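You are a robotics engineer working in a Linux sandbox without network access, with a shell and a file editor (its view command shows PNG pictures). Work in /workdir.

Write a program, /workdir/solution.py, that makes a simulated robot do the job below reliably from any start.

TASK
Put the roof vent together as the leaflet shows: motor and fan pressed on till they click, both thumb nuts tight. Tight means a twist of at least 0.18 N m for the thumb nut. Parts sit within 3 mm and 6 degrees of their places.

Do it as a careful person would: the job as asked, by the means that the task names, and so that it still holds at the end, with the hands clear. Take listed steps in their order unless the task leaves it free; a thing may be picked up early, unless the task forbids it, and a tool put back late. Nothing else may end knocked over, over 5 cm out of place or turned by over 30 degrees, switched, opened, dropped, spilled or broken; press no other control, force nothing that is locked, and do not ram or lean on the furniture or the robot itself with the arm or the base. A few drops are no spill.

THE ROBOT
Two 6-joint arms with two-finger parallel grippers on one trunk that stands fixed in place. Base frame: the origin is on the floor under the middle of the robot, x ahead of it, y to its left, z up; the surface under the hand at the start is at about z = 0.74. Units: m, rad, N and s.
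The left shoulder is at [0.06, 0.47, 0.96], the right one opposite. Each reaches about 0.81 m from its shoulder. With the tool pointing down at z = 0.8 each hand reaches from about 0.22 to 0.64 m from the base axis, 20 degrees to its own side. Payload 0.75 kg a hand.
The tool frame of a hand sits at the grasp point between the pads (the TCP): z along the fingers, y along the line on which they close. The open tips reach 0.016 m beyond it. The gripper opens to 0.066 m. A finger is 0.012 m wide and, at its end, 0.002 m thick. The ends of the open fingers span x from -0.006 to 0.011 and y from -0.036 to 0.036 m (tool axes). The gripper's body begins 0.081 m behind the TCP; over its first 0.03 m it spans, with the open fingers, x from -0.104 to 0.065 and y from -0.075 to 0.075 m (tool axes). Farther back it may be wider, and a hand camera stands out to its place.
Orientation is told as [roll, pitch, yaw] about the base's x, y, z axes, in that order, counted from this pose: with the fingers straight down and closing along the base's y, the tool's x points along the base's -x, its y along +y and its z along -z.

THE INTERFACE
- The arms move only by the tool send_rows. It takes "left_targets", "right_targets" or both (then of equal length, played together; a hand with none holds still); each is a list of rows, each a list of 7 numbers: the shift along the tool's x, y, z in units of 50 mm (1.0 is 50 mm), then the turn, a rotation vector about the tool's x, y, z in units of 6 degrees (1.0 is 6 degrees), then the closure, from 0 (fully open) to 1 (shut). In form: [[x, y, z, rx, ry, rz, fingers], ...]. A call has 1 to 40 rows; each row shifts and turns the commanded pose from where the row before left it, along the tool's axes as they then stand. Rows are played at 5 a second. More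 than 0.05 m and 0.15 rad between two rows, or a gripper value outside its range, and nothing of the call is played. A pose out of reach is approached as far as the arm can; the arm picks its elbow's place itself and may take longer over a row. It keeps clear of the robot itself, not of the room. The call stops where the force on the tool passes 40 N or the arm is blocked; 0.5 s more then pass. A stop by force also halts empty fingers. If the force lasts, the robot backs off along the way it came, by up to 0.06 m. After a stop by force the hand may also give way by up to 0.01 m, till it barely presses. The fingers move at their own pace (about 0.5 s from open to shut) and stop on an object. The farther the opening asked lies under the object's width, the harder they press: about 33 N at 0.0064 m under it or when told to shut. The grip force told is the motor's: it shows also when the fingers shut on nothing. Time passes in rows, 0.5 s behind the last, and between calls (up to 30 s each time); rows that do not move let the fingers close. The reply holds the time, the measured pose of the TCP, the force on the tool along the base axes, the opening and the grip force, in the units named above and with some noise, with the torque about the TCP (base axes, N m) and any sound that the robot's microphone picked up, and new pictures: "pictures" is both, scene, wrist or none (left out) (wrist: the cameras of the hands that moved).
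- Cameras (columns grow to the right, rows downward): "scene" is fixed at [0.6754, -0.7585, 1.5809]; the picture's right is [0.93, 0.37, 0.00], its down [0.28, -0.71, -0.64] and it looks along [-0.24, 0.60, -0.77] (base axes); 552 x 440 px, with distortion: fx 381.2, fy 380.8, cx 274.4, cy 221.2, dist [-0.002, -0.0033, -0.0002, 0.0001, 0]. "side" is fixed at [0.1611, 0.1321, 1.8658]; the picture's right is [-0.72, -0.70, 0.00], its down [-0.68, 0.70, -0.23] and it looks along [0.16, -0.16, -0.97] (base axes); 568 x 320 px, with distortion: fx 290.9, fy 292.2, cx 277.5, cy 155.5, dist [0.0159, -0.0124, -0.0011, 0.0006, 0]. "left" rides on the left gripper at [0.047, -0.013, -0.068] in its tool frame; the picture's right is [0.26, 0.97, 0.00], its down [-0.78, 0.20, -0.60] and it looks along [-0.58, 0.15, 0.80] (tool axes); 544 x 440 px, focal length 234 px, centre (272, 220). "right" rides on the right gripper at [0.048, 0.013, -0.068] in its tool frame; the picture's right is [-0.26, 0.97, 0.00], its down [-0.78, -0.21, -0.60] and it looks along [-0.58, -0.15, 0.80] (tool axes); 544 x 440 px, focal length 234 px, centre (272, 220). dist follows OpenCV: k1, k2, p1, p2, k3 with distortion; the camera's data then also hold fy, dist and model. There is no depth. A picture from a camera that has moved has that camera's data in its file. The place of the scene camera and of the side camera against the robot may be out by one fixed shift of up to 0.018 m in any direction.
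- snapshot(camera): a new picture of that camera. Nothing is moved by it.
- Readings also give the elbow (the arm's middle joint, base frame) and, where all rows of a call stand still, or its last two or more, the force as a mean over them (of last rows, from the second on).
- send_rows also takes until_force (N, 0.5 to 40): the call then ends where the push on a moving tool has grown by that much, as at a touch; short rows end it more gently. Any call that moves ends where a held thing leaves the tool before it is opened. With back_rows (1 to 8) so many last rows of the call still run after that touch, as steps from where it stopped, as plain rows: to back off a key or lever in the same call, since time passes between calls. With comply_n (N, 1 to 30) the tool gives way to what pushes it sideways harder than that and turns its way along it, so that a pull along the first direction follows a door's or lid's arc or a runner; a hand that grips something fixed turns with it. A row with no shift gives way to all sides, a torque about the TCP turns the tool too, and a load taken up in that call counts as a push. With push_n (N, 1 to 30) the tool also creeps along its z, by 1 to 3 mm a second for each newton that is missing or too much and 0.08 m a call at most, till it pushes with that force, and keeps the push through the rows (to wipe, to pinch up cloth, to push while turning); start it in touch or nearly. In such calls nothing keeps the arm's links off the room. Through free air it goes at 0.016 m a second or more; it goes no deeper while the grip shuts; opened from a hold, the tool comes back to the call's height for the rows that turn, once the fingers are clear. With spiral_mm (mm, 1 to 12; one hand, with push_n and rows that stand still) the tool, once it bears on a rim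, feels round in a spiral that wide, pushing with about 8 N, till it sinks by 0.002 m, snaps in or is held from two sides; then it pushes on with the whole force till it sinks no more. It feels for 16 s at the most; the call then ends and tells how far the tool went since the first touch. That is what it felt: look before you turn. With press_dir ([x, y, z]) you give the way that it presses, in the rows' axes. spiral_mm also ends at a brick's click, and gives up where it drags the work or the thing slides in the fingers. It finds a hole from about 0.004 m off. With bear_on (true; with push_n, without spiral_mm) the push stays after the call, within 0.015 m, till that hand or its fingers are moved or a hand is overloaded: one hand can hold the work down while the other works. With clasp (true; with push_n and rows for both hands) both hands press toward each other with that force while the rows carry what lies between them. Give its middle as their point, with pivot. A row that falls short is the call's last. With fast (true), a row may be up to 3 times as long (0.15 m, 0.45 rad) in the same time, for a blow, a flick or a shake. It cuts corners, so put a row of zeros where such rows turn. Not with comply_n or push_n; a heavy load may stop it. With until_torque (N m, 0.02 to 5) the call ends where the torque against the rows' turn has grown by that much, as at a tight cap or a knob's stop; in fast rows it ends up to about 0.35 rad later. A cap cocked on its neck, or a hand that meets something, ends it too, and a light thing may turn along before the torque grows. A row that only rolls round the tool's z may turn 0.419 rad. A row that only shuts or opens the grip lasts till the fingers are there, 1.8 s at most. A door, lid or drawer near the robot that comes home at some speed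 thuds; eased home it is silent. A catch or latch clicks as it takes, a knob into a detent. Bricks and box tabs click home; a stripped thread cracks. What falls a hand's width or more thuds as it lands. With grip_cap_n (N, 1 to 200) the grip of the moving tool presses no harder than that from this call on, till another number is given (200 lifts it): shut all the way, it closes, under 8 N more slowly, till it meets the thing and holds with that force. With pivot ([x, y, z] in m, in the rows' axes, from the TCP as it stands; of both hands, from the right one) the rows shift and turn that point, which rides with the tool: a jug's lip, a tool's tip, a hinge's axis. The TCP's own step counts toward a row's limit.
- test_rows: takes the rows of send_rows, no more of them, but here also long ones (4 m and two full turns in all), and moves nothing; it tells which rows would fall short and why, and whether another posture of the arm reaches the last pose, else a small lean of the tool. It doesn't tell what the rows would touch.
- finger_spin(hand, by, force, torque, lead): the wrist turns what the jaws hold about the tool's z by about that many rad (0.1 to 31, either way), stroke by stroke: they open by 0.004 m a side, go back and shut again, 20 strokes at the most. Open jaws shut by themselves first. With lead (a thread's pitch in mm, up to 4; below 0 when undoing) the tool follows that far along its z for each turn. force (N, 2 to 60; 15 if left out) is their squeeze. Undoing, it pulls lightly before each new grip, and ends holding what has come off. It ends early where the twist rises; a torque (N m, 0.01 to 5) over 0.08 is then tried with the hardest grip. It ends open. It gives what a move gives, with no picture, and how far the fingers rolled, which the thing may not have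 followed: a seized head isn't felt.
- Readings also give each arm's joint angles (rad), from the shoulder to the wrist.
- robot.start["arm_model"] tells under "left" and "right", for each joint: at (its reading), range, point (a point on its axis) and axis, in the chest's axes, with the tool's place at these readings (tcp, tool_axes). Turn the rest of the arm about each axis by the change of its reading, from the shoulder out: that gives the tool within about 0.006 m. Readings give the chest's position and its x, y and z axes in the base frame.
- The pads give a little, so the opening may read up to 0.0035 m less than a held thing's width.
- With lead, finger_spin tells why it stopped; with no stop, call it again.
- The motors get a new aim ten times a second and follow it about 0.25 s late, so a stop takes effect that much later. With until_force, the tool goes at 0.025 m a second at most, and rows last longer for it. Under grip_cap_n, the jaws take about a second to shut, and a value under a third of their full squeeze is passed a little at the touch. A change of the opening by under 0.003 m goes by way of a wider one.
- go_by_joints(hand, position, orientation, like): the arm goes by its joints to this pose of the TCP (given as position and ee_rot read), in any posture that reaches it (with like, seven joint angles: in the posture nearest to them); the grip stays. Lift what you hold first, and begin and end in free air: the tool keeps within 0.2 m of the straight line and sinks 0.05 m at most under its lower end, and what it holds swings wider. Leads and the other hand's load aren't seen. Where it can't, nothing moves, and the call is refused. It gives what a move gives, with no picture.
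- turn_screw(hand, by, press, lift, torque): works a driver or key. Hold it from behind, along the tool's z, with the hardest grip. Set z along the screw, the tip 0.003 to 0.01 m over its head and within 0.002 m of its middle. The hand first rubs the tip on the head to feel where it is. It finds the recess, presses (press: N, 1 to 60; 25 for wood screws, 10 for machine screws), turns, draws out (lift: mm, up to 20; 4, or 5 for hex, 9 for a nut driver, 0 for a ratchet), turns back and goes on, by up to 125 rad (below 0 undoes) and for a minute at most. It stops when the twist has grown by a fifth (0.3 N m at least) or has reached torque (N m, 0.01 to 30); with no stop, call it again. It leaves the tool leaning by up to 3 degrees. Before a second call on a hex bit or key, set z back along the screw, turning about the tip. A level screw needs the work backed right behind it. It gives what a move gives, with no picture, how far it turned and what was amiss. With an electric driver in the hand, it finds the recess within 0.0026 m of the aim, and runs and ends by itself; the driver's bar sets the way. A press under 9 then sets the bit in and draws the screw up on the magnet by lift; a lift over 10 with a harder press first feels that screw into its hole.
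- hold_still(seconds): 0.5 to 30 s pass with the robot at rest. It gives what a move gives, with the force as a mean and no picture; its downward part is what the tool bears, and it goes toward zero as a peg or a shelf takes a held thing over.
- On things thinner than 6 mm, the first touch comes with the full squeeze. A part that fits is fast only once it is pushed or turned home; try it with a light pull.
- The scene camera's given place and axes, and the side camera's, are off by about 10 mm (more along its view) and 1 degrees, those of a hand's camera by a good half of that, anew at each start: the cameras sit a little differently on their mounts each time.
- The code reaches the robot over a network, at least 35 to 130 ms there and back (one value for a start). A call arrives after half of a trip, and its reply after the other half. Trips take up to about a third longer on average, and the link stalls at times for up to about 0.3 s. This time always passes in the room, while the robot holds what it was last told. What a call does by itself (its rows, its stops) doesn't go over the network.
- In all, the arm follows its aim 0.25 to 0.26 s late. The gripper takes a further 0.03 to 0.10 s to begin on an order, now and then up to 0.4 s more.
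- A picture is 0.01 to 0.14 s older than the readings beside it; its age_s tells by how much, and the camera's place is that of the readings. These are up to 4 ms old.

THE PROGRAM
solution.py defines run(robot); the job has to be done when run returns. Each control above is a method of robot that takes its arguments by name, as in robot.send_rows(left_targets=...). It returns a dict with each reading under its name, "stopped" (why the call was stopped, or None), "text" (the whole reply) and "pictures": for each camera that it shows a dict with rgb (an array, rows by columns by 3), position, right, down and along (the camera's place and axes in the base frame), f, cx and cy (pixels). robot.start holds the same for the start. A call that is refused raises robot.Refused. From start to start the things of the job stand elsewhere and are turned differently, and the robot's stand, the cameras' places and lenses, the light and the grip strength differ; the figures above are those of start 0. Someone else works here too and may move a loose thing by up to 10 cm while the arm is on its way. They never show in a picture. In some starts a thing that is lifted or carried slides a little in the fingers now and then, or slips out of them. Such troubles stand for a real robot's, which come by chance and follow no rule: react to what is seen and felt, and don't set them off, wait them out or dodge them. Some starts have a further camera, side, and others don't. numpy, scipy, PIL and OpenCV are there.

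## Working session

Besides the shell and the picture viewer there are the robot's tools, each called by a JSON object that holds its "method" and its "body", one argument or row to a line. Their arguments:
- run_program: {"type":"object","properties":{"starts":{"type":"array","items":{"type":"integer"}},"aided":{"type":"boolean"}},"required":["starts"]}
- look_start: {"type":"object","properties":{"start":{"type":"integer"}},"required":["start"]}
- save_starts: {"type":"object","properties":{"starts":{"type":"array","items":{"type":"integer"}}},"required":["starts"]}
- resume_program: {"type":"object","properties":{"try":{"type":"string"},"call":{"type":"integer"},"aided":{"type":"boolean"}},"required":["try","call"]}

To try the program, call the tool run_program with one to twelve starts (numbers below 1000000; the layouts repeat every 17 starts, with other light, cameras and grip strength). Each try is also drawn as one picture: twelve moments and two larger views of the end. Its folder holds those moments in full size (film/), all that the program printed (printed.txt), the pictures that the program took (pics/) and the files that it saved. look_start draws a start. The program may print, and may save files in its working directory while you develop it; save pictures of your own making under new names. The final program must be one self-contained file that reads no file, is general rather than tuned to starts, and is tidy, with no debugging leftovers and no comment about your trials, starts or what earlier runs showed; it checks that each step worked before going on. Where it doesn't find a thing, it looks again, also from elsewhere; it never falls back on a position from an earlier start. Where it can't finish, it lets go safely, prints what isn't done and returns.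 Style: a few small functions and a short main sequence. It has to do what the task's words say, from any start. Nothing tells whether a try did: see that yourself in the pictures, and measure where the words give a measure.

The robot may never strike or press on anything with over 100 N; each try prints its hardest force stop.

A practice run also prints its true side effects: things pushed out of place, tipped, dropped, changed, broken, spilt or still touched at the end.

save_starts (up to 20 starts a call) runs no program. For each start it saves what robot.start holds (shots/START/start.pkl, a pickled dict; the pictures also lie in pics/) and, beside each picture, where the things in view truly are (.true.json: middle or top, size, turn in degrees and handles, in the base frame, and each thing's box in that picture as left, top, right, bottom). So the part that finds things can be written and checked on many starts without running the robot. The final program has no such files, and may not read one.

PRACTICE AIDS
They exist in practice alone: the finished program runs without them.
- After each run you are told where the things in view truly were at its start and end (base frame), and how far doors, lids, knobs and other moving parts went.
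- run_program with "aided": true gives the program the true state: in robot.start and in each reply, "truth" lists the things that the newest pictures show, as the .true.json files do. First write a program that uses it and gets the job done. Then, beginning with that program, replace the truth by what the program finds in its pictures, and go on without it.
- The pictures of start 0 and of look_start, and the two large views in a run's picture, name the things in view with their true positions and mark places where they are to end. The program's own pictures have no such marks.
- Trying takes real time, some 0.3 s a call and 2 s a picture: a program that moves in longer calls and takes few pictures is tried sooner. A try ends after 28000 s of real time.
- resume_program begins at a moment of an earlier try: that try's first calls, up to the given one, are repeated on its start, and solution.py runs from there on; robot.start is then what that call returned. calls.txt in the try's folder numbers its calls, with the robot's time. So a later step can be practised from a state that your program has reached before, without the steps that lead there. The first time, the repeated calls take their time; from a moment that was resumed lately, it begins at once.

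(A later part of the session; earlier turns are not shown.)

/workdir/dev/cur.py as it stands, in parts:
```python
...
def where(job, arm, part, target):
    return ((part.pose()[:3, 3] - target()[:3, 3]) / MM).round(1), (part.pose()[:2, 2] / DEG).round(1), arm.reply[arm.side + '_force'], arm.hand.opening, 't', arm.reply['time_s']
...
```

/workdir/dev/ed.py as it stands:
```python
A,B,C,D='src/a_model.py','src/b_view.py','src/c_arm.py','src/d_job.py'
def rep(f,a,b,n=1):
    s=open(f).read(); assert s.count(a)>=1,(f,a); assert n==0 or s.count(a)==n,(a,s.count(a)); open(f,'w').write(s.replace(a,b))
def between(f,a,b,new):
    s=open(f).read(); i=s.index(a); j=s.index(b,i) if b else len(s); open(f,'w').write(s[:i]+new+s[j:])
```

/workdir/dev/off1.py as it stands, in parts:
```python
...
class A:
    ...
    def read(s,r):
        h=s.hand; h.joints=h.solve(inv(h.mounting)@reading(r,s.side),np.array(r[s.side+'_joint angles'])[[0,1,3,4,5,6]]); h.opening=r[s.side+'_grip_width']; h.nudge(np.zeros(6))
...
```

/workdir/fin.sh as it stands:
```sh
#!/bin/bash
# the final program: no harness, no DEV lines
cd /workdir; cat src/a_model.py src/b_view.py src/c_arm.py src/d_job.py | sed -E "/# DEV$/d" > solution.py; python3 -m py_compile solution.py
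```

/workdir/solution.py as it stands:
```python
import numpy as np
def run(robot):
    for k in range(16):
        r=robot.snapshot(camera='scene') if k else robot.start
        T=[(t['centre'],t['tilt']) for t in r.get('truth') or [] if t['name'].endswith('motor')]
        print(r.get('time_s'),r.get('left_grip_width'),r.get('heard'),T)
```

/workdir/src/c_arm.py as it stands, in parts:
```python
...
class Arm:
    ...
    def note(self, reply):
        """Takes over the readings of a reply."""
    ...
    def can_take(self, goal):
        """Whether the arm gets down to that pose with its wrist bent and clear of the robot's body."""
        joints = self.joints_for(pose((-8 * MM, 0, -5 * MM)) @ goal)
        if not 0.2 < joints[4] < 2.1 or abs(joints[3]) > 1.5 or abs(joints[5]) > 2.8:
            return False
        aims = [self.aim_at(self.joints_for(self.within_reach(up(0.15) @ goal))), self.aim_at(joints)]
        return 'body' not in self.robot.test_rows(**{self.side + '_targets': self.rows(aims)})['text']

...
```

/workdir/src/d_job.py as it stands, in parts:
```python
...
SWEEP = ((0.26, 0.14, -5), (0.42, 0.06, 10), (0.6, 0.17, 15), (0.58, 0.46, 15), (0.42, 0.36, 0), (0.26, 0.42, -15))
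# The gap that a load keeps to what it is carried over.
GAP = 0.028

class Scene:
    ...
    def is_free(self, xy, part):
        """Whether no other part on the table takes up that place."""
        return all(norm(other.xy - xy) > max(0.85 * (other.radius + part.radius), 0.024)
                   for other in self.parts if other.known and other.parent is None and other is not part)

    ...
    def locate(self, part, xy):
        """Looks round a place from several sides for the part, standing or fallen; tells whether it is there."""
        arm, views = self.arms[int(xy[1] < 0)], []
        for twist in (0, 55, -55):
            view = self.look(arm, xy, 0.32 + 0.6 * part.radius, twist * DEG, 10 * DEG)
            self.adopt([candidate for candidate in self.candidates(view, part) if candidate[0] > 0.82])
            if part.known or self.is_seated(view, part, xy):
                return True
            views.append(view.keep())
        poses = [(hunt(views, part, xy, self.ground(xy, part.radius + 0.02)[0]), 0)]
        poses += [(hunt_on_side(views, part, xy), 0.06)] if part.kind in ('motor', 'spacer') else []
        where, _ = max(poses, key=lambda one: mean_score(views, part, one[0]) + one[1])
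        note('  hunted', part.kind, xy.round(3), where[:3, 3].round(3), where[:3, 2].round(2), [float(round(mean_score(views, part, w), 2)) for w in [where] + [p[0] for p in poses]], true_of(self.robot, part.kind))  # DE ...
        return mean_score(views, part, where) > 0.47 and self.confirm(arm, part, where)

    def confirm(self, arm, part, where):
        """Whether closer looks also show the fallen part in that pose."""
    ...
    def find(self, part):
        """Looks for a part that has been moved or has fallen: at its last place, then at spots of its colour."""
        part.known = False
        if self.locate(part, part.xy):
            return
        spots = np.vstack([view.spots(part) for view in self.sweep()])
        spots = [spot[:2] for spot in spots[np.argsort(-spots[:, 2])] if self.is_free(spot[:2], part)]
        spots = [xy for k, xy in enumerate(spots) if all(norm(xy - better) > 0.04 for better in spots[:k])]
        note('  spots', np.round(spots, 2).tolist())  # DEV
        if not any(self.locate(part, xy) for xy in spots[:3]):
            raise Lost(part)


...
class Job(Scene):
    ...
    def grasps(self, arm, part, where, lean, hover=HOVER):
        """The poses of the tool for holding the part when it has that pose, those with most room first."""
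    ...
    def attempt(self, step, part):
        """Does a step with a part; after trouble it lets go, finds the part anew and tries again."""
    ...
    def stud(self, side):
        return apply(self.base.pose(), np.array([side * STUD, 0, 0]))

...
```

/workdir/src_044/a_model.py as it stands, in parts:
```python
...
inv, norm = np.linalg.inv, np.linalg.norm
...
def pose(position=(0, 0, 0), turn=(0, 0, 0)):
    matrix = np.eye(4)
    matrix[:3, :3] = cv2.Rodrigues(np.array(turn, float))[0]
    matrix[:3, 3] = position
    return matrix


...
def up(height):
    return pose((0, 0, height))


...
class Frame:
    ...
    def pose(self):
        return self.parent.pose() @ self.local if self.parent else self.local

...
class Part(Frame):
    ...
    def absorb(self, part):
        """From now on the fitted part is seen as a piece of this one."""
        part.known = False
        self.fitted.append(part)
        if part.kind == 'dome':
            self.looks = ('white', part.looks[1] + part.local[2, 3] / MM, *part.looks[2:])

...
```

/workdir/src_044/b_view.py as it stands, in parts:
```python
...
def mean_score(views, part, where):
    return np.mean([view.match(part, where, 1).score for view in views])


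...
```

```bash
cd /workdir && python3 - <<'E'
exec(open('dev/ed.py').read())
rep(D,'''# The gap that a load keeps to what it is carried over.
GAP = 0.028''','''# The gap that a load keeps to what it is carried over, and how far ahead a fallen part can still be picked up.
GAP, FARTHEST = 0.028, 0.64''')
rep(D,'''        return mean_score(views, part, where) > 0.47 and self.confirm(arm, part, where)''','''        return mean_score(views, part, where) > 0.47 and where[0, 3] < FARTHEST and self.confirm(arm, part, where)''')
rep(D,'''at its last place, then at spots of its colour."""''','''at its last place, then at near spots of its colour."""''')
rep(D,'''        spots = [spot[:2] for spot in spots[np.argsort(-spots[:, 2])] if self.is_free(spot[:2], part)]
''','''        spots = sorted(spots, key=lambda spot: 1.2 * norm(spot[:2] - last) - spot[2])
        note('  scored', np.round(spots[:12], 2).tolist())  # DEV
        spots = [spot[:2] for spot in spots if self.is_free(spot[:2], part)]
''')
rep(D,'''        part.known = False
        if self.locate(part, part.xy):
            return''','''        part.known, last = False, part.xy
        if self.locate(part, last):
            return''')
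rep(D,"for xy in spots[:3]):","for xy in spots[:4]):")
E
grep -n "def xy" -B1 -A3 src/a_model.py; ./fin.sh; awk 'length>120' solution.py; cat dev/inj.py | head -40; cat dev/inject.py | head -60
```

```text
292-    @property
293:    def xy(self):
294-        return self.pose()[:2, 3]
295-
296-    @property
import sys,re,glob,pickle,numpy as np
pre=sys.argv[1]
for f in sorted(glob.glob('runs/%s_*/notes.txt'%pre),key=lambda f:int(re.findall(r'start(\d+)',f)[0])):
    run=f.split('/')[1]; L=pickle.load(open('runs/%s/log.pkl'%run,'rb')); lines=open(f).read().split('\n')
    for i,l in enumerate(lines):
        if 'INJECT' in l or 'TROUBLE' in l and 'left the tool' in l:
            k=int(l.split()[0][1:]); kind=l.split()[2 if 'INJECT' in l else 3]; ev=[]
            before=[t for j in range(k,0,-1) for t in L[j][2].get('truth') or [] if t['name'].endswith(kind) and t['centre'][2]>.77 and j<k][:1]
            tr=None
            for j in range(k+1,min(k+25,len(L))):
                T=L[j][2].get('truth') or []; b=[t for t in T if 'base' in t['name']]; c=[t for t in T if t['name'].endswith(kind)]
                if c and b and L[j][2].get('pictures'):
                    tr=(c,b[0]); break
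            for m in lines[i+1:]:
                w=m.split()
                if len(w)<2: continue
                if w[1] in('SAVED','FAILED','INJECT'): ev.append('OK' if w[1]=='SAVED' else w[1]); break
                if w[1]=='found': ev.append('f')
                if w[1]=='hunted': ev.append('h'+re.findall(r'\] \[([\d.]+), ',m)[0][1:])
                if w[1]=='seat?': ev.append('s'+w[2][1:])
                if w[1]=='located': ev.append('L')
                if w[1]=='SHIFT': ev.append('S')
                if w[1]=='TROUBLE' and 'injected' not in m: ev.append('!'+('lost' if 'not where' in m else 'noway' if 'no way' in m else '_'.join(w[-3:])))
            s=''
            if tr: s=' '.join('r%d z%d t%d'%(np.hypot(*np.subtract(t['centre'],tr[1]['centre'])[:2])*1e3,t['centre'][2]*1e3-740,t['tilt']) for t in tr[0])
            print(run[9:],k,kind,' '.join(l.split()[4:7:2]) if 'INJECT' in l else 'REAL','|',s,'|',' '.join(ev[:9]),ev[-1] if len(ev)>9 else '')
_play = Arm.play
def play(self, aims, **o):
    n = getattr(self, 'drop_in', None)
    if n is not None and self.closure == 1 and 'pictures' not in o:
        if n < len(aims):
            self.drop_in = None; aims = aims[:n + 2]; aims = aims + aims[-1:] * (n + 5 - len(aims)); rows = self.rows(aims)[-40:]
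            for r in rows[n:n + 2]: r[6] = 1 - (self.hand.opening + .008) / .066
            z = self.held.pose()[2, 3]
            self.note(self.robot.send_rows(**{self.side + '_targets': rows})); self.aim = aims[-1]
            note('INJECT', self.held.kind, 'from', round((z - TABLE) / MM), 'to', round((self.held.pose()[2, 3] - TABLE) / MM), 'opening', self.hand.opening)
            raise Trouble('injected')
        self.drop_in -= len(aims)
    return _play(self, aims, **o)
Arm.play = play
_lower = Job.lower
def lower(self, arm, part, *a):
    if part not in DROPPED and RNG.random() < (1 if part.kind == 'spacer' else .8 if part.kind == 'motor' else .45):
        arm.drop_in, arm.held = RNG.integers(4, 26), part
    DROPPED.append(part)
    try: return _lower(self, arm, part, *a)
    finally: arm.drop_in = None
Job.lower = lower
DROPPED = []
def main(robot):
    global RNG
    job = new_job(robot); RNG = np.random.default_rng(int(abs(robot.start['left_position'][0]) * 1e4) + 2)
    job.get_ready(); missing = job.missing; gone = []
    job.missing = lambda: [p for p in missing() if p not in gone]
    for part in job.parts[1:]:
        if part.kind == 'fan' and job.parts[2] in gone or part.kind == 'dome' and any(p.kind == 'spacer' for p in gone) or part.kind == 'nut' and job.parts[6] not in job.base.fitted: continue
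        try: job.attempt(job.fit, part); save(job, 'step%d' % job.parts.index(part))
        except (Trouble, robot.Refused) as e:
            note('FAILED', part.kind, e); gone.append(part); print('FAILED', part.kind)
    job.withdraw(); print(job.left_to_do())
```

```bash
cd /workdir && ./fin.sh && cp solution.py final_056.py && rm -rf src_056 && cp -r src src_056
```

```text
(no output)
```

{"method": "run_program", "body": {
  "starts": [240,241,242,243,244,245,246,247,248,249,250,251]
}}

```text
start 240: the program ran to its end; ended at 1991 s after 1752 calls; force stops 0; side effects: none; picture: runs/056_start240/film.png
truly, at the start (base frame, m): vent base middle [0.474, 0.087, 0.794], turned 84.0 degrees; fly screen middle [0.496, 0.324, 0.749], turned -87.0 degrees; vent dome middle [0.544, -0.27, 0.765], turned 6.0 degrees; spacer middle [0.635, -0.077, 0.76], turned 35.0 degrees; spacer middle [0.339, -0.252, 0.76], turned -79.0 degrees; fan motor middle [0.273, 0.093, 0.76], turned -155.0 degrees; fan middle [0.345, 0.409, 0.753], turned -160.0 degrees; thumb nut middle [0.508, -0.069, 0.747], turned 5.0 degrees; thumb nut middle [0.343, -0.09, 0.747], turned 164.0 degrees
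truly, at the end (base frame, m): vent base middle [0.372, -0.006, 0.794], turned 85.0 degrees; fly screen middle [0.372, -0.006, 0.758], turned -102.0 degrees; vent dome middle [0.371, -0.007, 0.845], turned 86.0 degrees; spacer middle [0.378, 0.075, 0.81], turned 45.0 degrees; fan motor middle [0.372, -0.006, 0.788], turned -129.0 degrees; fan middle [0.372, -0.004, 0.81], turned 84.0 degrees; thumb nut middle [0.379, 0.076, 0.842], turned -61.0 degrees; thumb nut middle [0.365, -0.088, 0.842], turned -159.0 degrees
Trouble with the motor: the motor is not where it was
The vent is put together.

start 241: the program ran to its end; ended at 1799 s after 1490 calls; force stops 0; side effects: none; picture: runs/056_start241/film.png
truly, at the start (base frame, m): vent base middle [0.452, -0.05, 0.794], turned -89.0 degrees; fly screen middle [0.529, 0.163, 0.749], turned -9.0 degrees; vent dome middle [0.526, -0.394, 0.765], turned -170.0 degrees; spacer middle [0.319, -0.26, 0.76], turned -171.0 degrees; spacer middle [0.301, 0.022, 0.76], turned 159.0 degrees; fan motor middle [0.342, 0.152, 0.76], turned 167.0 degrees; fan middle [0.357, 0.299, 0.753], turned -111.0 degrees; thumb nut middle [0.298, -0.128, 0.747], turned -164.0 degrees; thumb nut middle [0.55, -0.198, 0.747], turned -124.0 degrees
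truly, at the end (base frame, m): vent base middle [0.331, 0.01, 0.794], turned -103.0 degrees; fly screen middle [0.331, 0.01, 0.758], turned 31.0 degrees; vent dome middle [0.331, 0.009, 0.845], turned -102.0 degrees; spacer middle [0.313, -0.07, 0.81], turned -148.0 degrees; spacer middle [0.349, 0.09, 0.81], turned 128.0 degrees; fan motor middle [0.331, 0.01, 0.788], turned -171.0 degrees; fan middle [0.329, 0.009, 0.81], turned -137.0 degrees; thumb nut middle [0.349, 0.09, 0.842], turned -141.0 degrees; thumb nut middle [0.312, -0.07, 0.842], turned -116.0 degrees
The vent is put together.

start 242: the program ran to its end; ended at 1887 s after 1612 calls; force stops 0; side effects: none; picture: runs/056_start242/film.png
truly, at the start (base frame, m): vent base middle [0.522, 0.021, 0.794], turned -100.0 degrees; fly screen middle [0.602, 0.275, 0.749], turned -89.0 degrees; vent dome middle [0.681, -0.276, 0.765], turned 119.0 degrees; spacer middle [0.296, 0.023, 0.76], turned 12.0 degrees; spacer middle [0.333, -0.314, 0.76], turned 131.0 degrees; fan motor middle [0.406, 0.358, 0.76], turned 27.0 degrees; fan middle [0.596, 0.424, 0.753], turned 104.0 degrees; thumb nut middle [0.371, -0.027, 0.747], turned -44.0 degrees; thumb nut middle [0.341, -0.211, 0.747], turned 66.0 degrees
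truly, at the end (base frame, m): vent base middle [0.366, 0.012, 0.794], turned -84.0 degrees; fly screen middle [0.367, 0.012, 0.758], turned -50.0 degrees; vent dome middle [0.367, 0.011, 0.845], turned 96.0 degrees; spacer middle [0.358, 0.093, 0.81], turned 69.0 degrees; spacer middle [0.375, -0.07, 0.81], turned -177.0 degrees; fan motor middle [0.366, 0.012, 0.788], turned 4.0 degrees; fan middle [0.368, 0.013, 0.81], turned 53.0 degrees; thumb nut middle [0.358, 0.094, 0.842], turned -8.0 degrees; thumb nut middle [0.375, -0.07, 0.842], turned 80.0 degrees
Trouble with the nut: the nut is not where it was
The vent is put together.

start 243: the program ran to its end; ended at 2007 s after 1647 calls; force stops 0; side effects: none; picture: runs/056_start243/film.png
truly, at the start (base frame, m): vent base middle [0.519, -0.019, 0.794], turned -165.0 degrees; fly screen middle [0.438, 0.193, 0.749], turned -88.0 degrees; vent dome middle [0.457, -0.359, 0.765], turned 1.0 degrees; spacer middle [0.296, 0.159, 0.76], turned 115.0 degrees; spacer middle [0.287, -0.288, 0.76], turned -175.0 degrees; fan motor middle [0.337, 0.033, 0.76], turned 142.0 degrees; fan middle [0.384, 0.355, 0.753], turned 59.0 degrees; thumb nut middle [0.356, -0.093, 0.747], turned -136.0 degrees; thumb nut middle [0.315, -0.146, 0.747], turned -150.0 degrees; leaflet middle [0.782, 0.003, 0.873], turned -83.0 degrees
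truly, at the end (base frame, m): vent base middle [0.325, 0.014, 0.794], turned -115.0 degrees; fly screen middle [0.325, 0.014, 0.758], turned -66.0 degrees; vent dome middle [0.326, 0.014, 0.845], turned 65.0 degrees; spacer middle [0.359, 0.087, 0.81], turned 57.0 degrees; spacer middle [0.29, -0.061, 0.81], turned -153.0 degrees; fan motor middle [0.325, 0.014, 0.788], turned 141.0 degrees; fan middle [0.326, 0.014, 0.81], turned 20.0 degrees; thumb nut middle [0.29, -0.061, 0.842], turned 154.0 degrees; thumb nut middle [0.359, 0.088, 0.842], turned 168.0 degrees
The vent is put together.

start 244: the program ran to its end; ended at 1864 s after 1434 calls; force stops 0; side effects: none; picture: runs/056_start244/film.png
truly, at the start (base frame, m): vent base middle [0.475, 0.1, 0.794], turned -90.0 degrees; fly screen middle [0.489, 0.329, 0.749], turned -62.0 degrees; vent dome middle [0.484, -0.282, 0.765], turned -175.0 degrees; spacer middle [0.541, -0.047, 0.76], turned 18.0 degrees; spacer middle [0.584, -0.063, 0.76], turned -126.0 degrees; fan motor middle [0.287, 0.388, 0.76], turned 124.0 degrees; fan middle [0.486, 0.519, 0.753], turned 36.0 degrees; thumb nut middle [0.298, 0.067, 0.747], turned -110.0 degrees; thumb nut middle [0.347, 0.082, 0.747], turned -179.0 degrees
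truly, at the end (base frame, m): vent base middle [0.366, -0.002, 0.794], turned -93.0 degrees; vent dome middle [0.367, -0.002, 0.845], turned -93.0 degrees; spacer middle [0.372, 0.08, 0.81], turned 68.0 degrees; spacer middle [0.362, -0.084, 0.81], turned -85.0 degrees; fan motor middle [0.366, -0.002, 0.788], turned 101.0 degrees; fan middle [0.368, -0.003, 0.81], turned -28.0 degrees; thumb nut middle [0.361, -0.084, 0.842], turned -146.0 degrees; thumb nut middle [0.371, 0.08, 0.842], turned 148.0 degrees
Trouble with the nut: the nut is not where it was
The vent is put together.

start 245: the program ran to its end; ended at 1788 s after 1498 calls; force stops 0; side effects: none; picture: runs/056_start245/film.png
truly, at the start (base frame, m): vent base middle [0.412, -0.005, 0.794], turned 93.0 degrees; fly screen middle [0.458, 0.279, 0.749], turned -171.0 degrees; vent dome middle [0.425, -0.25, 0.765], turned 97.0 degrees; spacer middle [0.552, 0.025, 0.76], turned 143.0 degrees; spacer middle [0.28, 0.043, 0.76], turned -25.0 degrees; fan motor middle [0.325, 0.177, 0.76], turned -152.0 degrees; fan middle [0.303, 0.366, 0.753], turned 143.0 degrees; thumb nut middle [0.318, -0.408, 0.747], turned -33.0 degrees; thumb nut middle [0.224, -0.214, 0.747], turned 95.0 degrees
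truly, at the end (base frame, m): vent base middle [0.35, 0.005, 0.794], turned 85.0 degrees; fly screen middle [0.35, 0.006, 0.758], turned -134.0 degrees; vent dome middle [0.349, 0.006, 0.845], turned 86.0 degrees; spacer middle [0.344, -0.076, 0.81], turned 104.0 degrees; spacer middle [0.356, 0.088, 0.81], turned -45.0 degrees; fan motor middle [0.35, 0.005, 0.788], turned -132.0 degrees; fan middle [0.349, 0.007, 0.81], turned 110.0 degrees; thumb nut middle [0.343, -0.076, 0.842], turned -19.0 degrees; thumb nut middle [0.357, 0.087, 0.842], turned -143.0 degrees
Trouble with the screen: the screen is not where it was
The vent is put together.

start 246: the program ran to its end; ended at 2130 s after 1739 calls; force stops 0; side effects: none; picture: runs/056_start246/film.png
truly, at the start (base frame, m): vent base middle [0.549, -0.025, 0.794], turned 174.0 degrees; fly screen middle [0.599, 0.168, 0.749], turned -102.0 degrees; vent dome middle [0.495, -0.468, 0.765], turned -79.0 degrees; spacer middle [0.318, 0.081, 0.76], turned -71.0 degrees; spacer middle [0.297, 0.138, 0.76], turned 93.0 degrees; fan motor middle [0.372, 0.13, 0.76], turned 157.0 degrees; fan middle [0.418, 0.247, 0.753], turned 30.0 degrees; thumb nut middle [0.428, -0.176, 0.747], turned 36.0 degrees; thumb nut middle [0.44, -0.299, 0.747], turned 62.0 degrees
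truly, at the end (base frame, m): vent base middle [0.37, 0.003, 0.794], turned 120.0 degrees; fly screen middle [0.37, 0.002, 0.758], turned -147.0 degrees; vent dome middle [0.37, 0.001, 0.845], turned -60.0 degrees; spacer middle [0.329, 0.073, 0.81], turned -76.0 degrees; spacer middle [0.411, -0.069, 0.81], turned 72.0 degrees; fan motor middle [0.37, 0.003, 0.788], turned 103.0 degrees; fan middle [0.371, 0.003, 0.81], turned 3.0 degrees; thumb nut middle [0.328, 0.074, 0.842], turned 60.0 degrees; thumb nut middle [0.411, -0.068, 0.842], turned 86.0 degrees
The vent is put together.

start 247: the program ran to its end; ended at 1830 s after 1489 calls; force stops 0; side effects: none; picture: runs/056_start247/film.png
truly, at the start (base frame, m): vent base middle [0.471, 0.001, 0.794], turned -115.0 degrees; fly screen middle [0.557, 0.252, 0.749], turned 93.0 degrees; vent dome middle [0.556, -0.353, 0.765], turned -29.0 degrees; spacer middle [0.435, -0.17, 0.76], turned -90.0 degrees; spacer middle [0.308, -0.049, 0.76], turned -176.0 degrees; fan motor middle [0.284, 0.007, 0.76], turned 159.0 degrees; fan middle [0.4, 0.253, 0.753], turned 20.0 degrees; thumb nut middle [0.33, -0.312, 0.747], turned -55.0 degrees; thumb nut middle [0.364, -0.251, 0.747], turned -175.0 degrees
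truly, at the end (base frame, m): vent base middle [0.352, -0.008, 0.794], turned -91.0 degrees; fly screen middle [0.352, -0.008, 0.758], turned 122.0 degrees; vent dome middle [0.353, -0.007, 0.845], turned 89.0 degrees; spacer middle [0.354, 0.075, 0.81], turned -56.0 degrees; spacer middle [0.35, -0.089, 0.81], turned -100.0 degrees; fan motor middle [0.352, -0.008, 0.788], turned 130.0 degrees; fan middle [0.353, -0.008, 0.81], turned -9.0 degrees; thumb nut middle [0.35, -0.09, 0.842], turned -48.0 degrees; thumb nut middle [0.353, 0.074, 0.842], turned -164.0 degrees
Trouble with the screen: the screen is not where it was
The vent is put together.

start 248: the program ran to its end; ended at 1776 s after 1486 calls; force stops 0; side effects: none; picture: runs/056_start248/film.png
truly, at the start (base frame, m): vent base middle [0.442, -0.016, 0.794], turned 174.0 degrees; fly screen middle [0.617, 0.282, 0.749], turned -94.0 degrees; vent dome middle [0.392, -0.39, 0.765], turned 11.0 degrees; spacer middle [0.418, -0.228, 0.76], turned 50.0 degrees; spacer middle [0.275, 0.052, 0.76], turned 173.0 degrees; fan motor middle [0.446, 0.19, 0.76], turned 143.0 degrees; fan middle [0.351, 0.32, 0.753], turned -138.0 degrees; thumb nut middle [0.328, -0.228, 0.747], turned -179.0 degrees; thumb nut middle [0.283, -0.15, 0.747], turned -28.0 degrees; leaflet middle [0.746, -0.08, 0.873], turned -71.0 degrees
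truly, at the end (base frame, m): vent base middle [0.326, -0.022, 0.794], turned 118.0 degrees; fly screen middle [0.326, -0.022, 0.758], turned 158.0 degrees; vent dome middle [0.326, -0.023, 0.845], turned 117.0 degrees; spacer middle [0.365, -0.095, 0.81], turned 120.0 degrees; spacer middle [0.288, 0.05, 0.81], turned -176.0 degrees; fan motor middle [0.326, -0.022, 0.788], turned 66.0 degrees; fan middle [0.324, -0.022, 0.81], turned -179.0 degrees; thumb nut middle [0.364, -0.095, 0.842], turned -146.0 degrees; thumb nut middle [0.288, 0.05, 0.842], turned 45.0 degrees
Trouble with the dome: the dome is not where it was
The vent is put together.

start 249: the program ran to its end; ended at 2009 s after 2917 calls; force stops 0; side effects: none; picture: runs/056_start249/film.png
truly, at the start (base frame, m): vent base middle [0.575, 0.073, 0.794], turned 12.0 degrees; fly screen middle [0.657, 0.317, 0.749], turned 57.0 degrees; vent dome middle [0.562, -0.259, 0.765], turned 112.0 degrees; spacer middle [0.304, -0.288, 0.76], turned 74.0 degrees; spacer middle [0.375, -0.047, 0.76], turned 119.0 degrees; fan motor middle [0.387, 0.039, 0.76], turned 59.0 degrees; fan middle [0.375, 0.263, 0.753], turned -98.0 degrees; thumb nut middle [0.421, -0.494, 0.747], turned -23.0 degrees; thumb nut middle [0.44, -0.082, 0.747], turned 142.0 degrees
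truly, at the end (base frame, m): vent base middle [0.37, 0.019, 0.794], turned 57.0 degrees; fly screen middle [0.371, 0.019, 0.758], turned -15.0 degrees; vent dome middle [0.372, 0.02, 0.845], turned -123.0 degrees; spacer middle [0.326, -0.049, 0.81], turned 87.0 degrees; spacer middle [0.415, 0.088, 0.81], turned 149.0 degrees; fan motor middle [0.37, 0.019, 0.788], turned 35.0 degrees; fan middle [0.369, 0.018, 0.81], turned -125.0 degrees; thumb nut middle [0.326, -0.05, 0.848], turned 19.0 degrees; thumb nut middle [0.33, -0.244, 0.747], turned 131.0 degrees
Trouble with the nut: the nut cannot be brought to its place
Trouble with the nut: the nut is not where it was
Trouble with the nut: stopped in row 1 (right hand): the held thing left the tool; the commanded pose is now the measured one
Trouble with the nut: the nut cannot be brought to its place
Trouble with the nut: the nut cannot be brought to its place
Trouble with the nut: the nut cannot be brought to its place
Stopped: the nut cannot be brought to its place
Not done: fit the nut, tighten a nut, tighten a nut

start 250: the program ran to its end; ended at 2301 s after 1821 calls; force stops 0; side effects: none; picture: runs/056_start250/film.png
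truly, at the start (base frame, m): vent base middle [0.517, 0.182, 0.794], turned -177.0 degrees; fly screen middle [0.611, 0.392, 0.749], turned -90.0 degrees; vent dome middle [0.537, -0.091, 0.765], turned -167.0 degrees; spacer middle [0.376, 0.106, 0.76], turned -18.0 degrees; spacer middle [0.358, -0.268, 0.76], turned -129.0 degrees; fan motor middle [0.489, 0.365, 0.76], turned -39.0 degrees; fan middle [0.369, 0.368, 0.753], turned -93.0 degrees; thumb nut middle [0.312, 0.044, 0.747], turned -90.0 degrees; thumb nut middle [0.326, -0.027, 0.747], turned -94.0 degrees
truly, at the end (base frame, m): vent base middle [0.33, -0.017, 0.794], turned 107.0 degrees; fly screen middle [0.33, -0.016, 0.758], turned -165.0 degrees; vent dome middle [0.33, -0.016, 0.845], turned -74.0 degrees; spacer middle [0.307, 0.061, 0.81], turned -35.0 degrees; spacer middle [0.353, -0.095, 0.81], turned -73.0 degrees; fan motor middle [0.33, -0.017, 0.788], turned -48.0 degrees; fan middle [0.329, -0.018, 0.81], turned -143.0 degrees; thumb nut middle [0.354, -0.095, 0.842], turned -76.0 degrees; thumb nut middle [0.306, 0.062, 0.842], turned -106.0 degrees
Trouble with the nut: the nut is not where it was
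The vent is put together.

start 251: the program ran to its end; ended at 1921 s after 1595 calls; force stops 0; side effects: none; picture: runs/056_start251/film.png
truly, at the start (base frame, m): vent base middle [0.528, -0.044, 0.794], turned -176.0 degrees; fly screen middle [0.552, 0.225, 0.749], turned -89.0 degrees; vent dome middle [0.553, -0.355, 0.765], turned 135.0 degrees; spacer middle [0.279, -0.114, 0.76], turned -105.0 degrees; spacer middle [0.383, 0.08, 0.76], turned 27.0 degrees; fan motor middle [0.304, 0.125, 0.76], turned 53.0 degrees; fan middle [0.366, 0.292, 0.753], turned 59.0 degrees; thumb nut middle [0.299, -0.252, 0.747], turned -123.0 degrees; thumb nut middle [0.382, 0.025, 0.747], turned -91.0 degrees
truly, at the end (base frame, m): vent base middle [0.374, -0.011, 0.794], turned -120.0 degrees; fly screen middle [0.374, -0.011, 0.758], turned -162.0 degrees; vent dome middle [0.374, -0.011, 0.845], turned 61.0 degrees; spacer middle [0.334, -0.082, 0.81], turned -108.0 degrees; spacer middle [0.414, 0.06, 0.81], turned -30.0 degrees; fan motor middle [0.374, -0.011, 0.788], turned 52.0 degrees; fan middle [0.375, -0.01, 0.81], turned 34.0 degrees; thumb nut middle [0.333, -0.082, 0.842], turned -139.0 degrees; thumb nut middle [0.415, 0.06, 0.842], turned -124.0 degrees
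The vent is put together.
```

```bash
cd /workdir; cat dev/plansim.py | head -50; cat dev/calls.py; python3 - <<'E'
import re
L=[l.split() for l in open('runs/056_start249/calls.txt')]
prev=None;out=[]
for l in L:
    if len(l)<4: continue
    if l[3]!=prev: out.append([l[3],l[0],l[1],0])
    out[-1][3]+=1; prev=l[3]
print([o for o in out if int(o[1])>1100 and o[3]>8])
E
```

```text
import sys, pickle, time, os
os.chdir('/tmp'); src=''.join(open('/workdir/'+os.environ.get('SRC','src')+'/'+f).read() for f in ('a_model.py','b_view.py','c_arm.py','d_job.py'))
LOG=[]; OUT=[]
def note(*a):
    if a[0] in('SHIFT','DRAG','FIT','TROUBLE'): OUT.append(a)
def true_of(*a): return []
def save(*a): pass
exec(src)
lay=pickle.load(open('/workdir/dev/layouts.pkl','rb'))
class R:
    def test_rows(s,**k): return dict(text='')
_ct=Arm.can_take
def ct(s,g):
    b=apply(g,np.array([0,0,-.1])); return _ct(s,g) and (g[2,3]>.83 or b[0]>(.24 if abs(g[0,0])<.9 else .228)+.008)
Arm.can_take=ct
class Sim(Job):
    def travel(s,*a): pass
    def check(s,arm,*t,**k): return list(t)
    def find(s,p): pass
    def let_go(s): pass
    def release(s,arm,p): arm.hand.local=inv(arm.hand.parent.pose())@arm.rest; arm.hand.joints=arm.hand.solve(arm.hand.local,arm.hand.zero)
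    def click(s,*a): pass
    def tighten(s,nut):
        arm=min(s.arms,key=lambda arm:norm(nut.pose()[:3,3]-arm.shoulder)); OUT.append(('T',round(arm.stretch(arm.tool(nut.pose()[:3,3]+[0,0,.05])),2)))
    def put_down(s,arm,part,place): s.lower(arm,part,lambda:place,[],0); part.lie(place) if place[2,2]<.9 else part.stand(place[:2,3]); s.release(arm,part)
    def pick(s,arm,part,tool):
        foot=apply(inv(part.pose())@tool,PAD)*[1,0,0]; arm.hand.local=inv(arm.hand.parent.pose())@tool; arm.hand.joints=arm.joints_for(tool); arm.grip=arm.play=arm.rise=lambda *a:None
        def move(goal,speed):
            way=goal[:3,3]-tool[:3,3]; b=s.base; p=apply(b.pose(),foot)[:2]; c=b.xy.copy(); d=way[:2]/50
            for _ in range(50):
                u=(p-c)/norm(p-c); tail=p-u*.17; p=p+d; u=(p-tail)/norm(p-tail); c=p-u*STUD
                g=s.room(c,b)
                if g<0.004: OUT.append(('BUMP',round(g*1e3))); 
            u=u*np.sign(foot[0]); b.stand(c,np.arctan2(u[1],u[0]))
        arm.move=move
    def lift(s,arm,part,tool): s.pick(arm,part,tool); part.reset(arm.hand,inv(tool)@part.pose(),[1]*6)
    def lower(s,arm,part,target,things,depth): arm.hand.local=inv(arm.hand.parent.pose())@target()@inv(part.local); arm.hand.joints=arm.joints_for(arm.hand.pose()); return depth-OVER
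for i in map(int,sys.argv[1:]) if sys.argv[1:] else range(17):
    r=R(); r.start=pickle.load(open(f'/workdir/shots/{i}/start.pkl','rb')); job=Sim(r); OUT.clear(); t=time.time()
    for n,c,y in lay[i]:
        k=n.split()[-1]; p=next((p for p in job.parts if p.kind==k and not p.known),None)
        if p: p.stand(np.array(c),y*DEG)
    try: job.bring_base(); OUT.append(('@',job.base.xy.round(2),round(job.base.yaw/DEG))); [job.attempt(job.fit,p) for p in job.parts[1:]]; [job.tighten(p) for p in job.parts[-2:]]
    except Trouble as e: OUT.append(('FAIL',e))
    def f(a):
        if a[0]=='SHIFT': return 'S:%s>%d,%d%s%d'%(a[1][:3],a[3][0]*100+.5,round(a[3][1]*100),a[4][0],a[6])
        if a[0]=='DRAG': return 'D%s%d'%(a[1][0],a[7])
        if a[0]=='FIT': return '%s%s%d'%(a[1][:2],a[3][0].upper(),a[5])
        return ''.join(map(str,a))
    o=[f(a) for a in OUT]; o=[x for k,x in enumerate(o) if not(x.startswith('BUMP') and o[k+1].startswith('BUMP'))]
import sys,pickle,numpy as np
np.set_printoptions(suppress=True,linewidth=200)
run,a,b=sys.argv[1],int(sys.argv[2]),int(sys.argv[3]); names=sys.argv[4:]
L=pickle.load(open('runs/%s/log.pkl'%run,'rb'))
for k in range(a,b):
    n,kw,r=L[k]
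    side='left' if 'left_targets' in kw or kw.get('hand')=='left' else 'right'
    rows=np.array(kw.get(side+'_targets',[[0]*7]))
    t=[([round(c*1e3) for c in x['centre']],round(x['yaw'])) for x in r.get('truth') or [] if any(x['name'].endswith(m) for m in names)]
    if n=='test_rows': continue
    print(k,side[0],len(rows),(rows[:,:3].sum(0)*50).round(1),(rows[:,3:6].sum(0)*6).round(0),round(rows[-1,6],2),'|',(np.array(r[side+'_position'])*1e3).round(1),(np.array(r[side+'_ee_rot'][:2])*57.3).round(1),'j6',round(r[side+'_joint angles'][6]*57.3),'w',round(r[side+'_grip_width']*1e3,1),r[side+'_force'],str(t).replace(',','') if t else '')
[['test_rows', '1169', '1094.0', 62], ['send_rows', '1231', '1102.5', 58], ['test_rows', '1289', '1158.0', 62], ['send_rows', '1351', '1167.2', 54], ['test_rows', '1405', '1217.4', 62], ['send_rows', '1467', '1226.5', 65], ['test_rows', '1532', '1287.1', 62], ['send_rows', '1594', '1298.1', 16], ['test_rows', '1610', '1320.0', 62], ['send_rows', '1672', '1328.9', 55], ['test_rows', '1727', '1381.7', 62], ['send_rows', '1789', '1389.7', 46], ['test_rows', '1838', '1439.0', 62], ['send_rows', '1900', '1447.9', 53], ['test_rows', '1953', '1499.3', 62], ['send_rows', '2015', '1507.5', 56], ['test_rows', '2071', '1561.5', 62], ['send_rows', '2133', '1569.6', 62], ['test_rows', '2195', '1628.5', 62], ['send_rows', '2257', '1637.4', 57], ['test_rows', '2314', '1691.7', 62], ['send_rows', '2376', '1700.1', 54], ['test_rows', '2430', '1752.3', 62], ['send_rows', '2492', '1760.6', 63], ['test_rows', '2555', '1820.9', 62], ['send_rows', '2617', '1829.9', 56], ['test_rows', '2673', '1883.8', 62], ['send_rows', '2735', '1892.4', 54], ['test_rows', '2789', '1944.0', 62], ['send_rows', '2851', '1952.0', 67]]
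```

View /workdir/runs/056_start249/film.png

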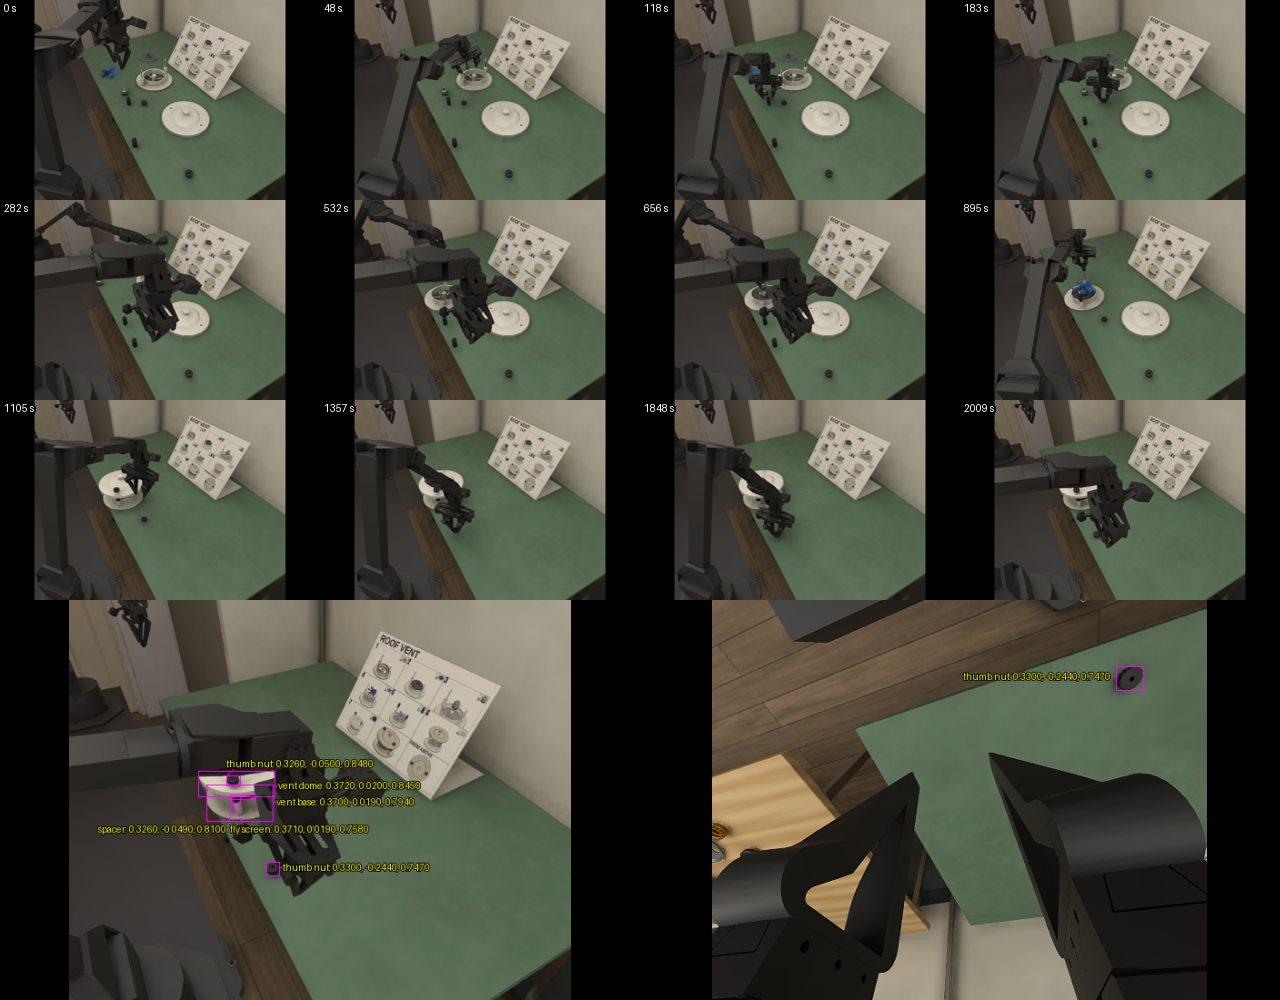

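```bash
cd /workdir && python3 - <<'E'
exec(open('dev/ed.py').read())
rep('dev/plansim2.py',"class R:\n","class R:\n    class Refused(Exception): pass\n")
rep('dev/plansim2.py',"    def find(s,p): pass\n","    def find(s,p): pass\n    def attempt(s,step,p): return step(p)\n")
E
export OMP_NUM_THREADS=1 OPENBLAS_NUM_THREADS=1; time N=2 timeout 560 python3 dev/plansim2.py "range(204)" > /tmp/ps_a.txt; wc -l /tmp/ps_a.txt; grep FAIL /tmp/ps_a.txt | cut -c1-250
```

```text
204 /tmp/ps_a.txt
5 27s @[0.342 0.03 ]55 scL0 moL0 faL0 spR0 spL0 doR8 S:nut>29,-16r0 S:nut>29,-16r0 S:nut>29,-16r0 FAILthe nut cannot be brought to its place[ 0.29 -0.16]
13 18s @[ 0.341 -0.034]126 S:scr>55,24l0 S:scr>55,24l0 S:scr>55,24l0 FAILthe screen cannot be brought to its place[0.55 0.24]
18 35s @[0.352 0.017]72 scL0 moR0 faL0 spL0 spR0 doR16 nuR0 S:nut>31,-22r0 S:nut>31,-22r0 S:nut>31,-22r0 FAILthe nut cannot be brought to its place[ 0.31 -0.22]
34 20s @[0.32 0.03]69 scL0 moL4 faL0 spR0 S:spa>29,-24r0 S:spa>29,-24r0 S:spa>29,-24r0 FAILthe spacer cannot be brought to its place[ 0.29 -0.24]
37 27s @[0.376 0.013]56 scL0 moL0 faL0 spL0 spR0 doR8 S:nut>29,-18r0 S:nut>29,-18r0 S:nut>29,-18r0 FAILthe nut cannot be brought to its place[ 0.29 -0.18]
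42 15s @[ 0.382 -0.005]119 S:scr>55,16l12 S:scr>55,16l0 S:scr>55,16l0 FAILthe screen cannot be brought to its place[0.55 0.16]
51 17s @[0.338 0.023]67 scL0 moL4 faL0 spR0 S:spa>29,-24r0 S:spa>29,-24r0 S:spa>29,-24r0 FAILthe spacer cannot be brought to its place[ 0.29 -0.24]
58 26s @[0.345 0.03 ]69 scL0 moL0 faL0 spL0 spL24 doR8 S:nut>29,-16r0 S:nut>29,-16r0 S:nut>29,-16r0 FAILthe nut cannot be brought to its place[ 0.29 -0.16]
70 33s @[0.35  0.018]76 scL0 moL0 faL0 spR0 S:spa>29,20r40 spL0 doR8 nuR0 S:nut>31,-18r0 S:nut>31,-18r0 S:nut>31,-18r0 FAILthe nut cannot be brought to its place[ 0.31 -0.18]
77 37s @[0.383 0.004]70 scL0 moL0 faL0 spR0 S:spa>29,14r24 spL0 doR8 nuR0 S:nut>31,-24r0 S:nut>31,-24r0 S:nut>31,-24r0 FAILthe nut cannot be brought to its place[ 0.31 -0.24]
126 27s @[0.32  0.035]55 scL0 moL0 faL0 spL0 spL24 doR8 S:nut>29,-16r0 S:nut>29,-16r0 S:nut>29,-16r0 FAILthe nut cannot be brought to its place[ 0.29 -0.16]
138 1s @[ 0.372 -0.011]71 scL4 moL4 faL4 spR0 FAILthere is no way to move the spacer[ 0.652 -0.012]
154 31s @[0.367 0.013]66 scL0 moR0 faL0 spL0 spR0 doR16 nuR0 S:nut>31,-22r0 S:nut>31,-22r0 S:nut>31,-22r0 FAILthe nut cannot be brought to its place[ 0.31 -0.22]
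157 27s @[0.341 0.029]82 S:scr>53,18l8 scL0 moL0 faL0 spL0 spR0 doR24 nuR0 S:nut>29,-16r0 S:nut>29,-16r0 S:nut>29,-16r0 FAILthe nut cannot be brought to its place[ 0.29 -0.16]
172 12s @[0.334 0.034]97 scL0 moL0 faL0 spR0 S:spa>45,-12r32 S:spa>45,-12r0 S:spa>45,-12r0 FAILthe spacer cannot be brought to its place[ 0.45 -0.12]
176 10s @[ 0.376 -0.011]102 S:scr>45,34l0 S:scr>45,34l0 S:scr>45,34l0 FAILthe screen cannot be brought to its place[0.45 0.34]
193 18s @[ 0.36 -0.02]106 scL0 moL0 faL4 spR20 spR24 doR0 S:nut>29,18l0 S:nut>29,18l0 S:nut>29,18l0 FAILthe nut cannot be brought to its place[0.29 0.18]
195 17s @[ 0.323 -0.033]113 S:scr>49,12l12 scL0 moL0 faL0 S:spa>29,14l0 S:spa>29,14l0 S:spa>29,14l0 FAILthe spacer cannot be brought to its place[0.29 0.14]
198 13s @[ 0.357 -0.026]71 S:scr>55,32l12 S:scr>55,32l0 S:scr>55,32l0 FAILthe screen cannot be brought to its place[0.55 0.32]
real	5m59.436s
user	11m39.402s
sys	0m0.313s
```

```bash
cd /workdir && cat > dev/why.py <<'E'
import sys; seeds=eval(sys.argv[1]); sys.argv=sys.argv[:1]
src0=open('/workdir/dev/plansim2.py').read().split("if __name__")[0]; exec(src0)
_pf=Job.plan_fit
def pf(s,part,side):
    try: return _pf(s,part,side)
    except Trouble:
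        seat=pose(s.stud(side)+[0,0,SEAT[part.kind]]); hov=MOUTH[part.kind]-SEAT[part.kind]+HOVER
        for arm in s.arms:
            print(' ',part.kind,arm.side,'d=%.3f'%norm(seat[:2,3]-arm.shoulder[:2]),'seat',[(l,len(g),sum(arm.can_take(x) for x in g)) for l in range(-8,45,4) for g in [s.grasps(arm,part,seat,l*DEG,hov)] if g],
              'pick',[(l,len(g),sum(arm.can_take(x) for x in g)) for l in range(-8,45,8) for g in [s.grasps(arm,part,part.pose(),l*DEG)] if g],file=sys.stderr)
        raise
Job.plan_fit=pf
for k in seeds: print(one(k)[:200],file=sys.stderr)
E
export OMP_NUM_THREADS=1; python3 dev/why.py "[13,42,176,198,5,34,172,195,157]" 2>&1 | sed 's/, / /g'
```

```text
  screen left d=0.579 seat [] pick [(-8 13 np.int64(13)) (0 13 np.int64(13)) (8 13 np.int64(13)) (16 13 np.int64(13)) (24 13 np.int64(13)) (32 13 np.int64(12)) (40 13 np.int64(10))]
  screen right d=0.522 seat [(0 13 np.int64(13)) (4 1 np.int64(1))] pick []
13 12s @[ 0.341 -0.034]126 S:scr>55,24l0 S:scr>55,24l0 S:scr>55,24l0 FAILthe screen cannot be brought to its place[0.55 0.24]
  screen left d=0.580 seat [] pick [(-8 2 np.int64(2)) (0 4 np.int64(4)) (8 13 np.int64(13)) (16 11 np.int64(11)) (24 11 np.int64(11)) (32 11 np.int64(11)) (40 11 np.int64(10))]
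  screen right d=0.562 seat [(-4 1 np.int64(1)) (0 10 np.int64(10))] pick []
42 11s @[ 0.382 -0.005]119 S:scr>55,16l12 S:scr>55,16l0 S:scr>55,16l0 FAILthe screen cannot be brought to its place[0.55 0.16]
  screen left d=0.580 seat [] pick [(-8 13 np.int64(13)) (0 13 np.int64(13)) (8 13 np.int64(13)) (16 13 np.int64(13)) (24 13 np.int64(10)) (32 13 np.int64(8)) (40 13 np.int64(6))]
  screen right d=0.554 seat [(0 11 np.int64(11))] pick []
176 10s @[ 0.376 -0.011]102 S:scr>45,34l0 S:scr>45,34l0 S:scr>45,34l0 FAILthe screen cannot be brought to its place[0.45 0.34]
  screen left d=0.579 seat [] pick [(-8 13 np.int64(13)) (0 13 np.int64(13)) (8 13 np.int64(13)) (16 13 np.int64(13)) (24 13 np.int64(13)) (32 13 np.int64(12)) (40 13 np.int64(8))]
  screen right d=0.536 seat [(0 11 np.int64(11))] pick []
198 14s @[ 0.357 -0.026]71 S:scr>55,32l12 S:scr>55,32l0 S:scr>55,32l0 FAILthe screen cannot be brought to its place[0.55 0.32]
  nut left d=0.500 seat [(-8 13 np.int64(13)) (-4 13 np.int64(13)) (0 13 np.int64(13)) (4 13 np.int64(13)) (8 13 np.int64(13)) (12 13 np.int64(13)) (16 13 np.int64(13)) (20 13 np.int64(13)) (24 13 np.int64(13)) (28 13 np.int64(13)) (32 12 np.int64(12)) (36 11 np.int64(10)) (40 8 np.int64(7)) (44 7 np.int64(5))] pick []
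  nut right d=0.658 seat [(28 3 np.int64(3)) (32 2 np.int64(2)) (36 1 np.int64(1))] pick [(-8 4 np.int64(4)) (0 12 np.int64(12)) (8 13 np.int64(13)) (16 13 np.int64(13)) (24 13 np.int64(10)) (32 13 np.int64(4)) (40 10 np.int64(0))]
5 19s @[0.342 0.03 ]55 scL0 moL0 faL0 spR0 spL0 doR8 S:nut>29,-16r0 S:nut>29,-16r0 S:nut>29,-16r0 FAILthe nut cannot be brought to its place[ 0.29 -0.16]
  spacer left d=0.464 seat [(-8 8 np.int64(8)) (-4 8 np.int64(8)) (0 7 np.int64(7)) (4 7 np.int64(7)) (8 8 np.int64(8)) (12 8 np.int64(8)) (16 9 np.int64(9)) (20 9 np.int64(9)) (24 9 np.int64(9)) (28 9 np.int64(9)) (32 9 np.int64(8)) (36 9 np.int64(8)) (40 9 np.int64(7)) (44 9 np.int64(6))] pick []
  spacer right d=0.647 seat [(28 3 np.int64(3)) (32 5 np.int64(5)) (36 7 np.int64(7)) (40 5 np.int64(5)) (44 3 np.int64(3))] pick [(-8 13 np.int64(13)) (0 13 np.int64(13)) (8 13 np.int64(13)) (16 13 np.int64(12)) (24 13 np.int64(10)) (32 13 np.int64(5)) (40 13 np.int64(3))]
34 14s @[0.32 0.03]69 scL0 moL4 faL0 spR0 S:spa>29,-24r0 S:spa>29,-24r0 S:spa>29,-24r0 FAILthe spacer cannot be brought to its place[ 0.29 -0.24]
  spacer left d=0.438 seat [(-8 6 np.int64(6)) (-4 6 np.int64(6)) (0 6 np.int64(6)) (4 6 np.int64(6)) (8 6 np.int64(6)) (12 7 np.int64(7)) (16 8 np.int64(8)) (20 9 np.int64(9)) (24 9 np.int64(9)) (28 9 np.int64(9)) (32 9 np.int64(8)) (36 9 np.int64(7)) (40 9 np.int64(6)) (44 9 np.int64(4))] pick []
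  spacer right d=0.647 seat [(28 3 np.int64(3)) (32 4 np.int64(4)) (36 5 np.int64(5)) (40 2 np.int64(2)) (44 2 np.int64(2))] pick [(-8 12 np.int64(12)) (0 13 np.int64(13)) (8 13 np.int64(13)) (16 13 np.int64(13)) (24 13 np.int64(13)) (32 10 np.int64(9)) (40 9 np.int64(6))]
172 11s @[0.334 0.034]97 scL0 moL0 faL0 spR0 S:spa>45,-12r32 S:spa>45,-12r0 S:spa>45,-12r0 FAILthe spacer cannot be brought to its place[ 0.45 -0.12]
  spacer left d=0.652 seat [(28 3 np.int64(3)) (32 5 np.int64(5)) (36 5 np.int64(5)) (40 4 np.int64(4)) (44 3 np.int64(3))] pick [(-8 6 np.int64(6)) (0 13 np.int64(13)) (8 13 np.int64(13)) (16 13 np.int64(13)) (24 13 np.int64(10)) (32 13 np.int64(4)) (40 9 np.int64(2))]
  spacer right d=0.464 seat [(-8 7 np.int64(7)) (-4 7 np.int64(7)) (0 7 np.int64(7)) (4 7 np.int64(7)) (8 7 np.int64(7)) (12 8 np.int64(8)) (16 9 np.int64(9)) (20 9 np.int64(9)) (24 9 np.int64(9)) (28 9 np.int64(9)) (32 9 np.int64(8)) (36 9 np.int64(8)) (40 9 np.int64(7)) (44 8 np.int64(5))] pick [(32 1 np.int64(0)) (40 1 np.int64(0))]
195 18s @[ 0.323 -0.033]113 S:scr>49,12l12 scL0 moL0 faL0 S:spa>29,14l0 S:spa>29,14l0 S:spa>29,14l0 FAILthe spacer cannot be brought to its place[0.29 0.14]
  nut left d=0.469 seat [(-8 13 np.int64(13)) (-4 13 np.int64(13)) (0 13 np.int64(13)) (4 13 np.int64(13)) (8 13 np.int64(13)) (12 13 np.int64(13)) (16 13 np.int64(13)) (20 13 np.int64(13)) (24 13 np.int64(13)) (28 13 np.int64(13)) (32 13 np.int64(13)) (36 13 np.int64(12)) (40 9 np.int64(8)) (44 9 np.int64(6))] pick []
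  nut right d=0.651 seat [(28 3 np.int64(3)) (32 2 np.int64(2)) (36 2 np.int64(2)) (40 1 np.int64(1)) (44 1 np.int64(1))] pick [(-8 4 np.int64(4)) (0 6 np.int64(6)) (8 9 np.int64(9)) (16 13 np.int64(13)) (24 13 np.int64(10)) (32 13 np.int64(4)) (40 13 np.int64(3))]
157 21s @[0.341 0.029]82 S:scr>53,18l8 scL0 moL0 faL0 spL0 spR0 doR24 nuR0 S:nut>29,-16r0 S:nut>29,-16r0 S:nut>29,-16r0 FAILthe nut cannot be brought to its place[ 0.29 -0.16]
```

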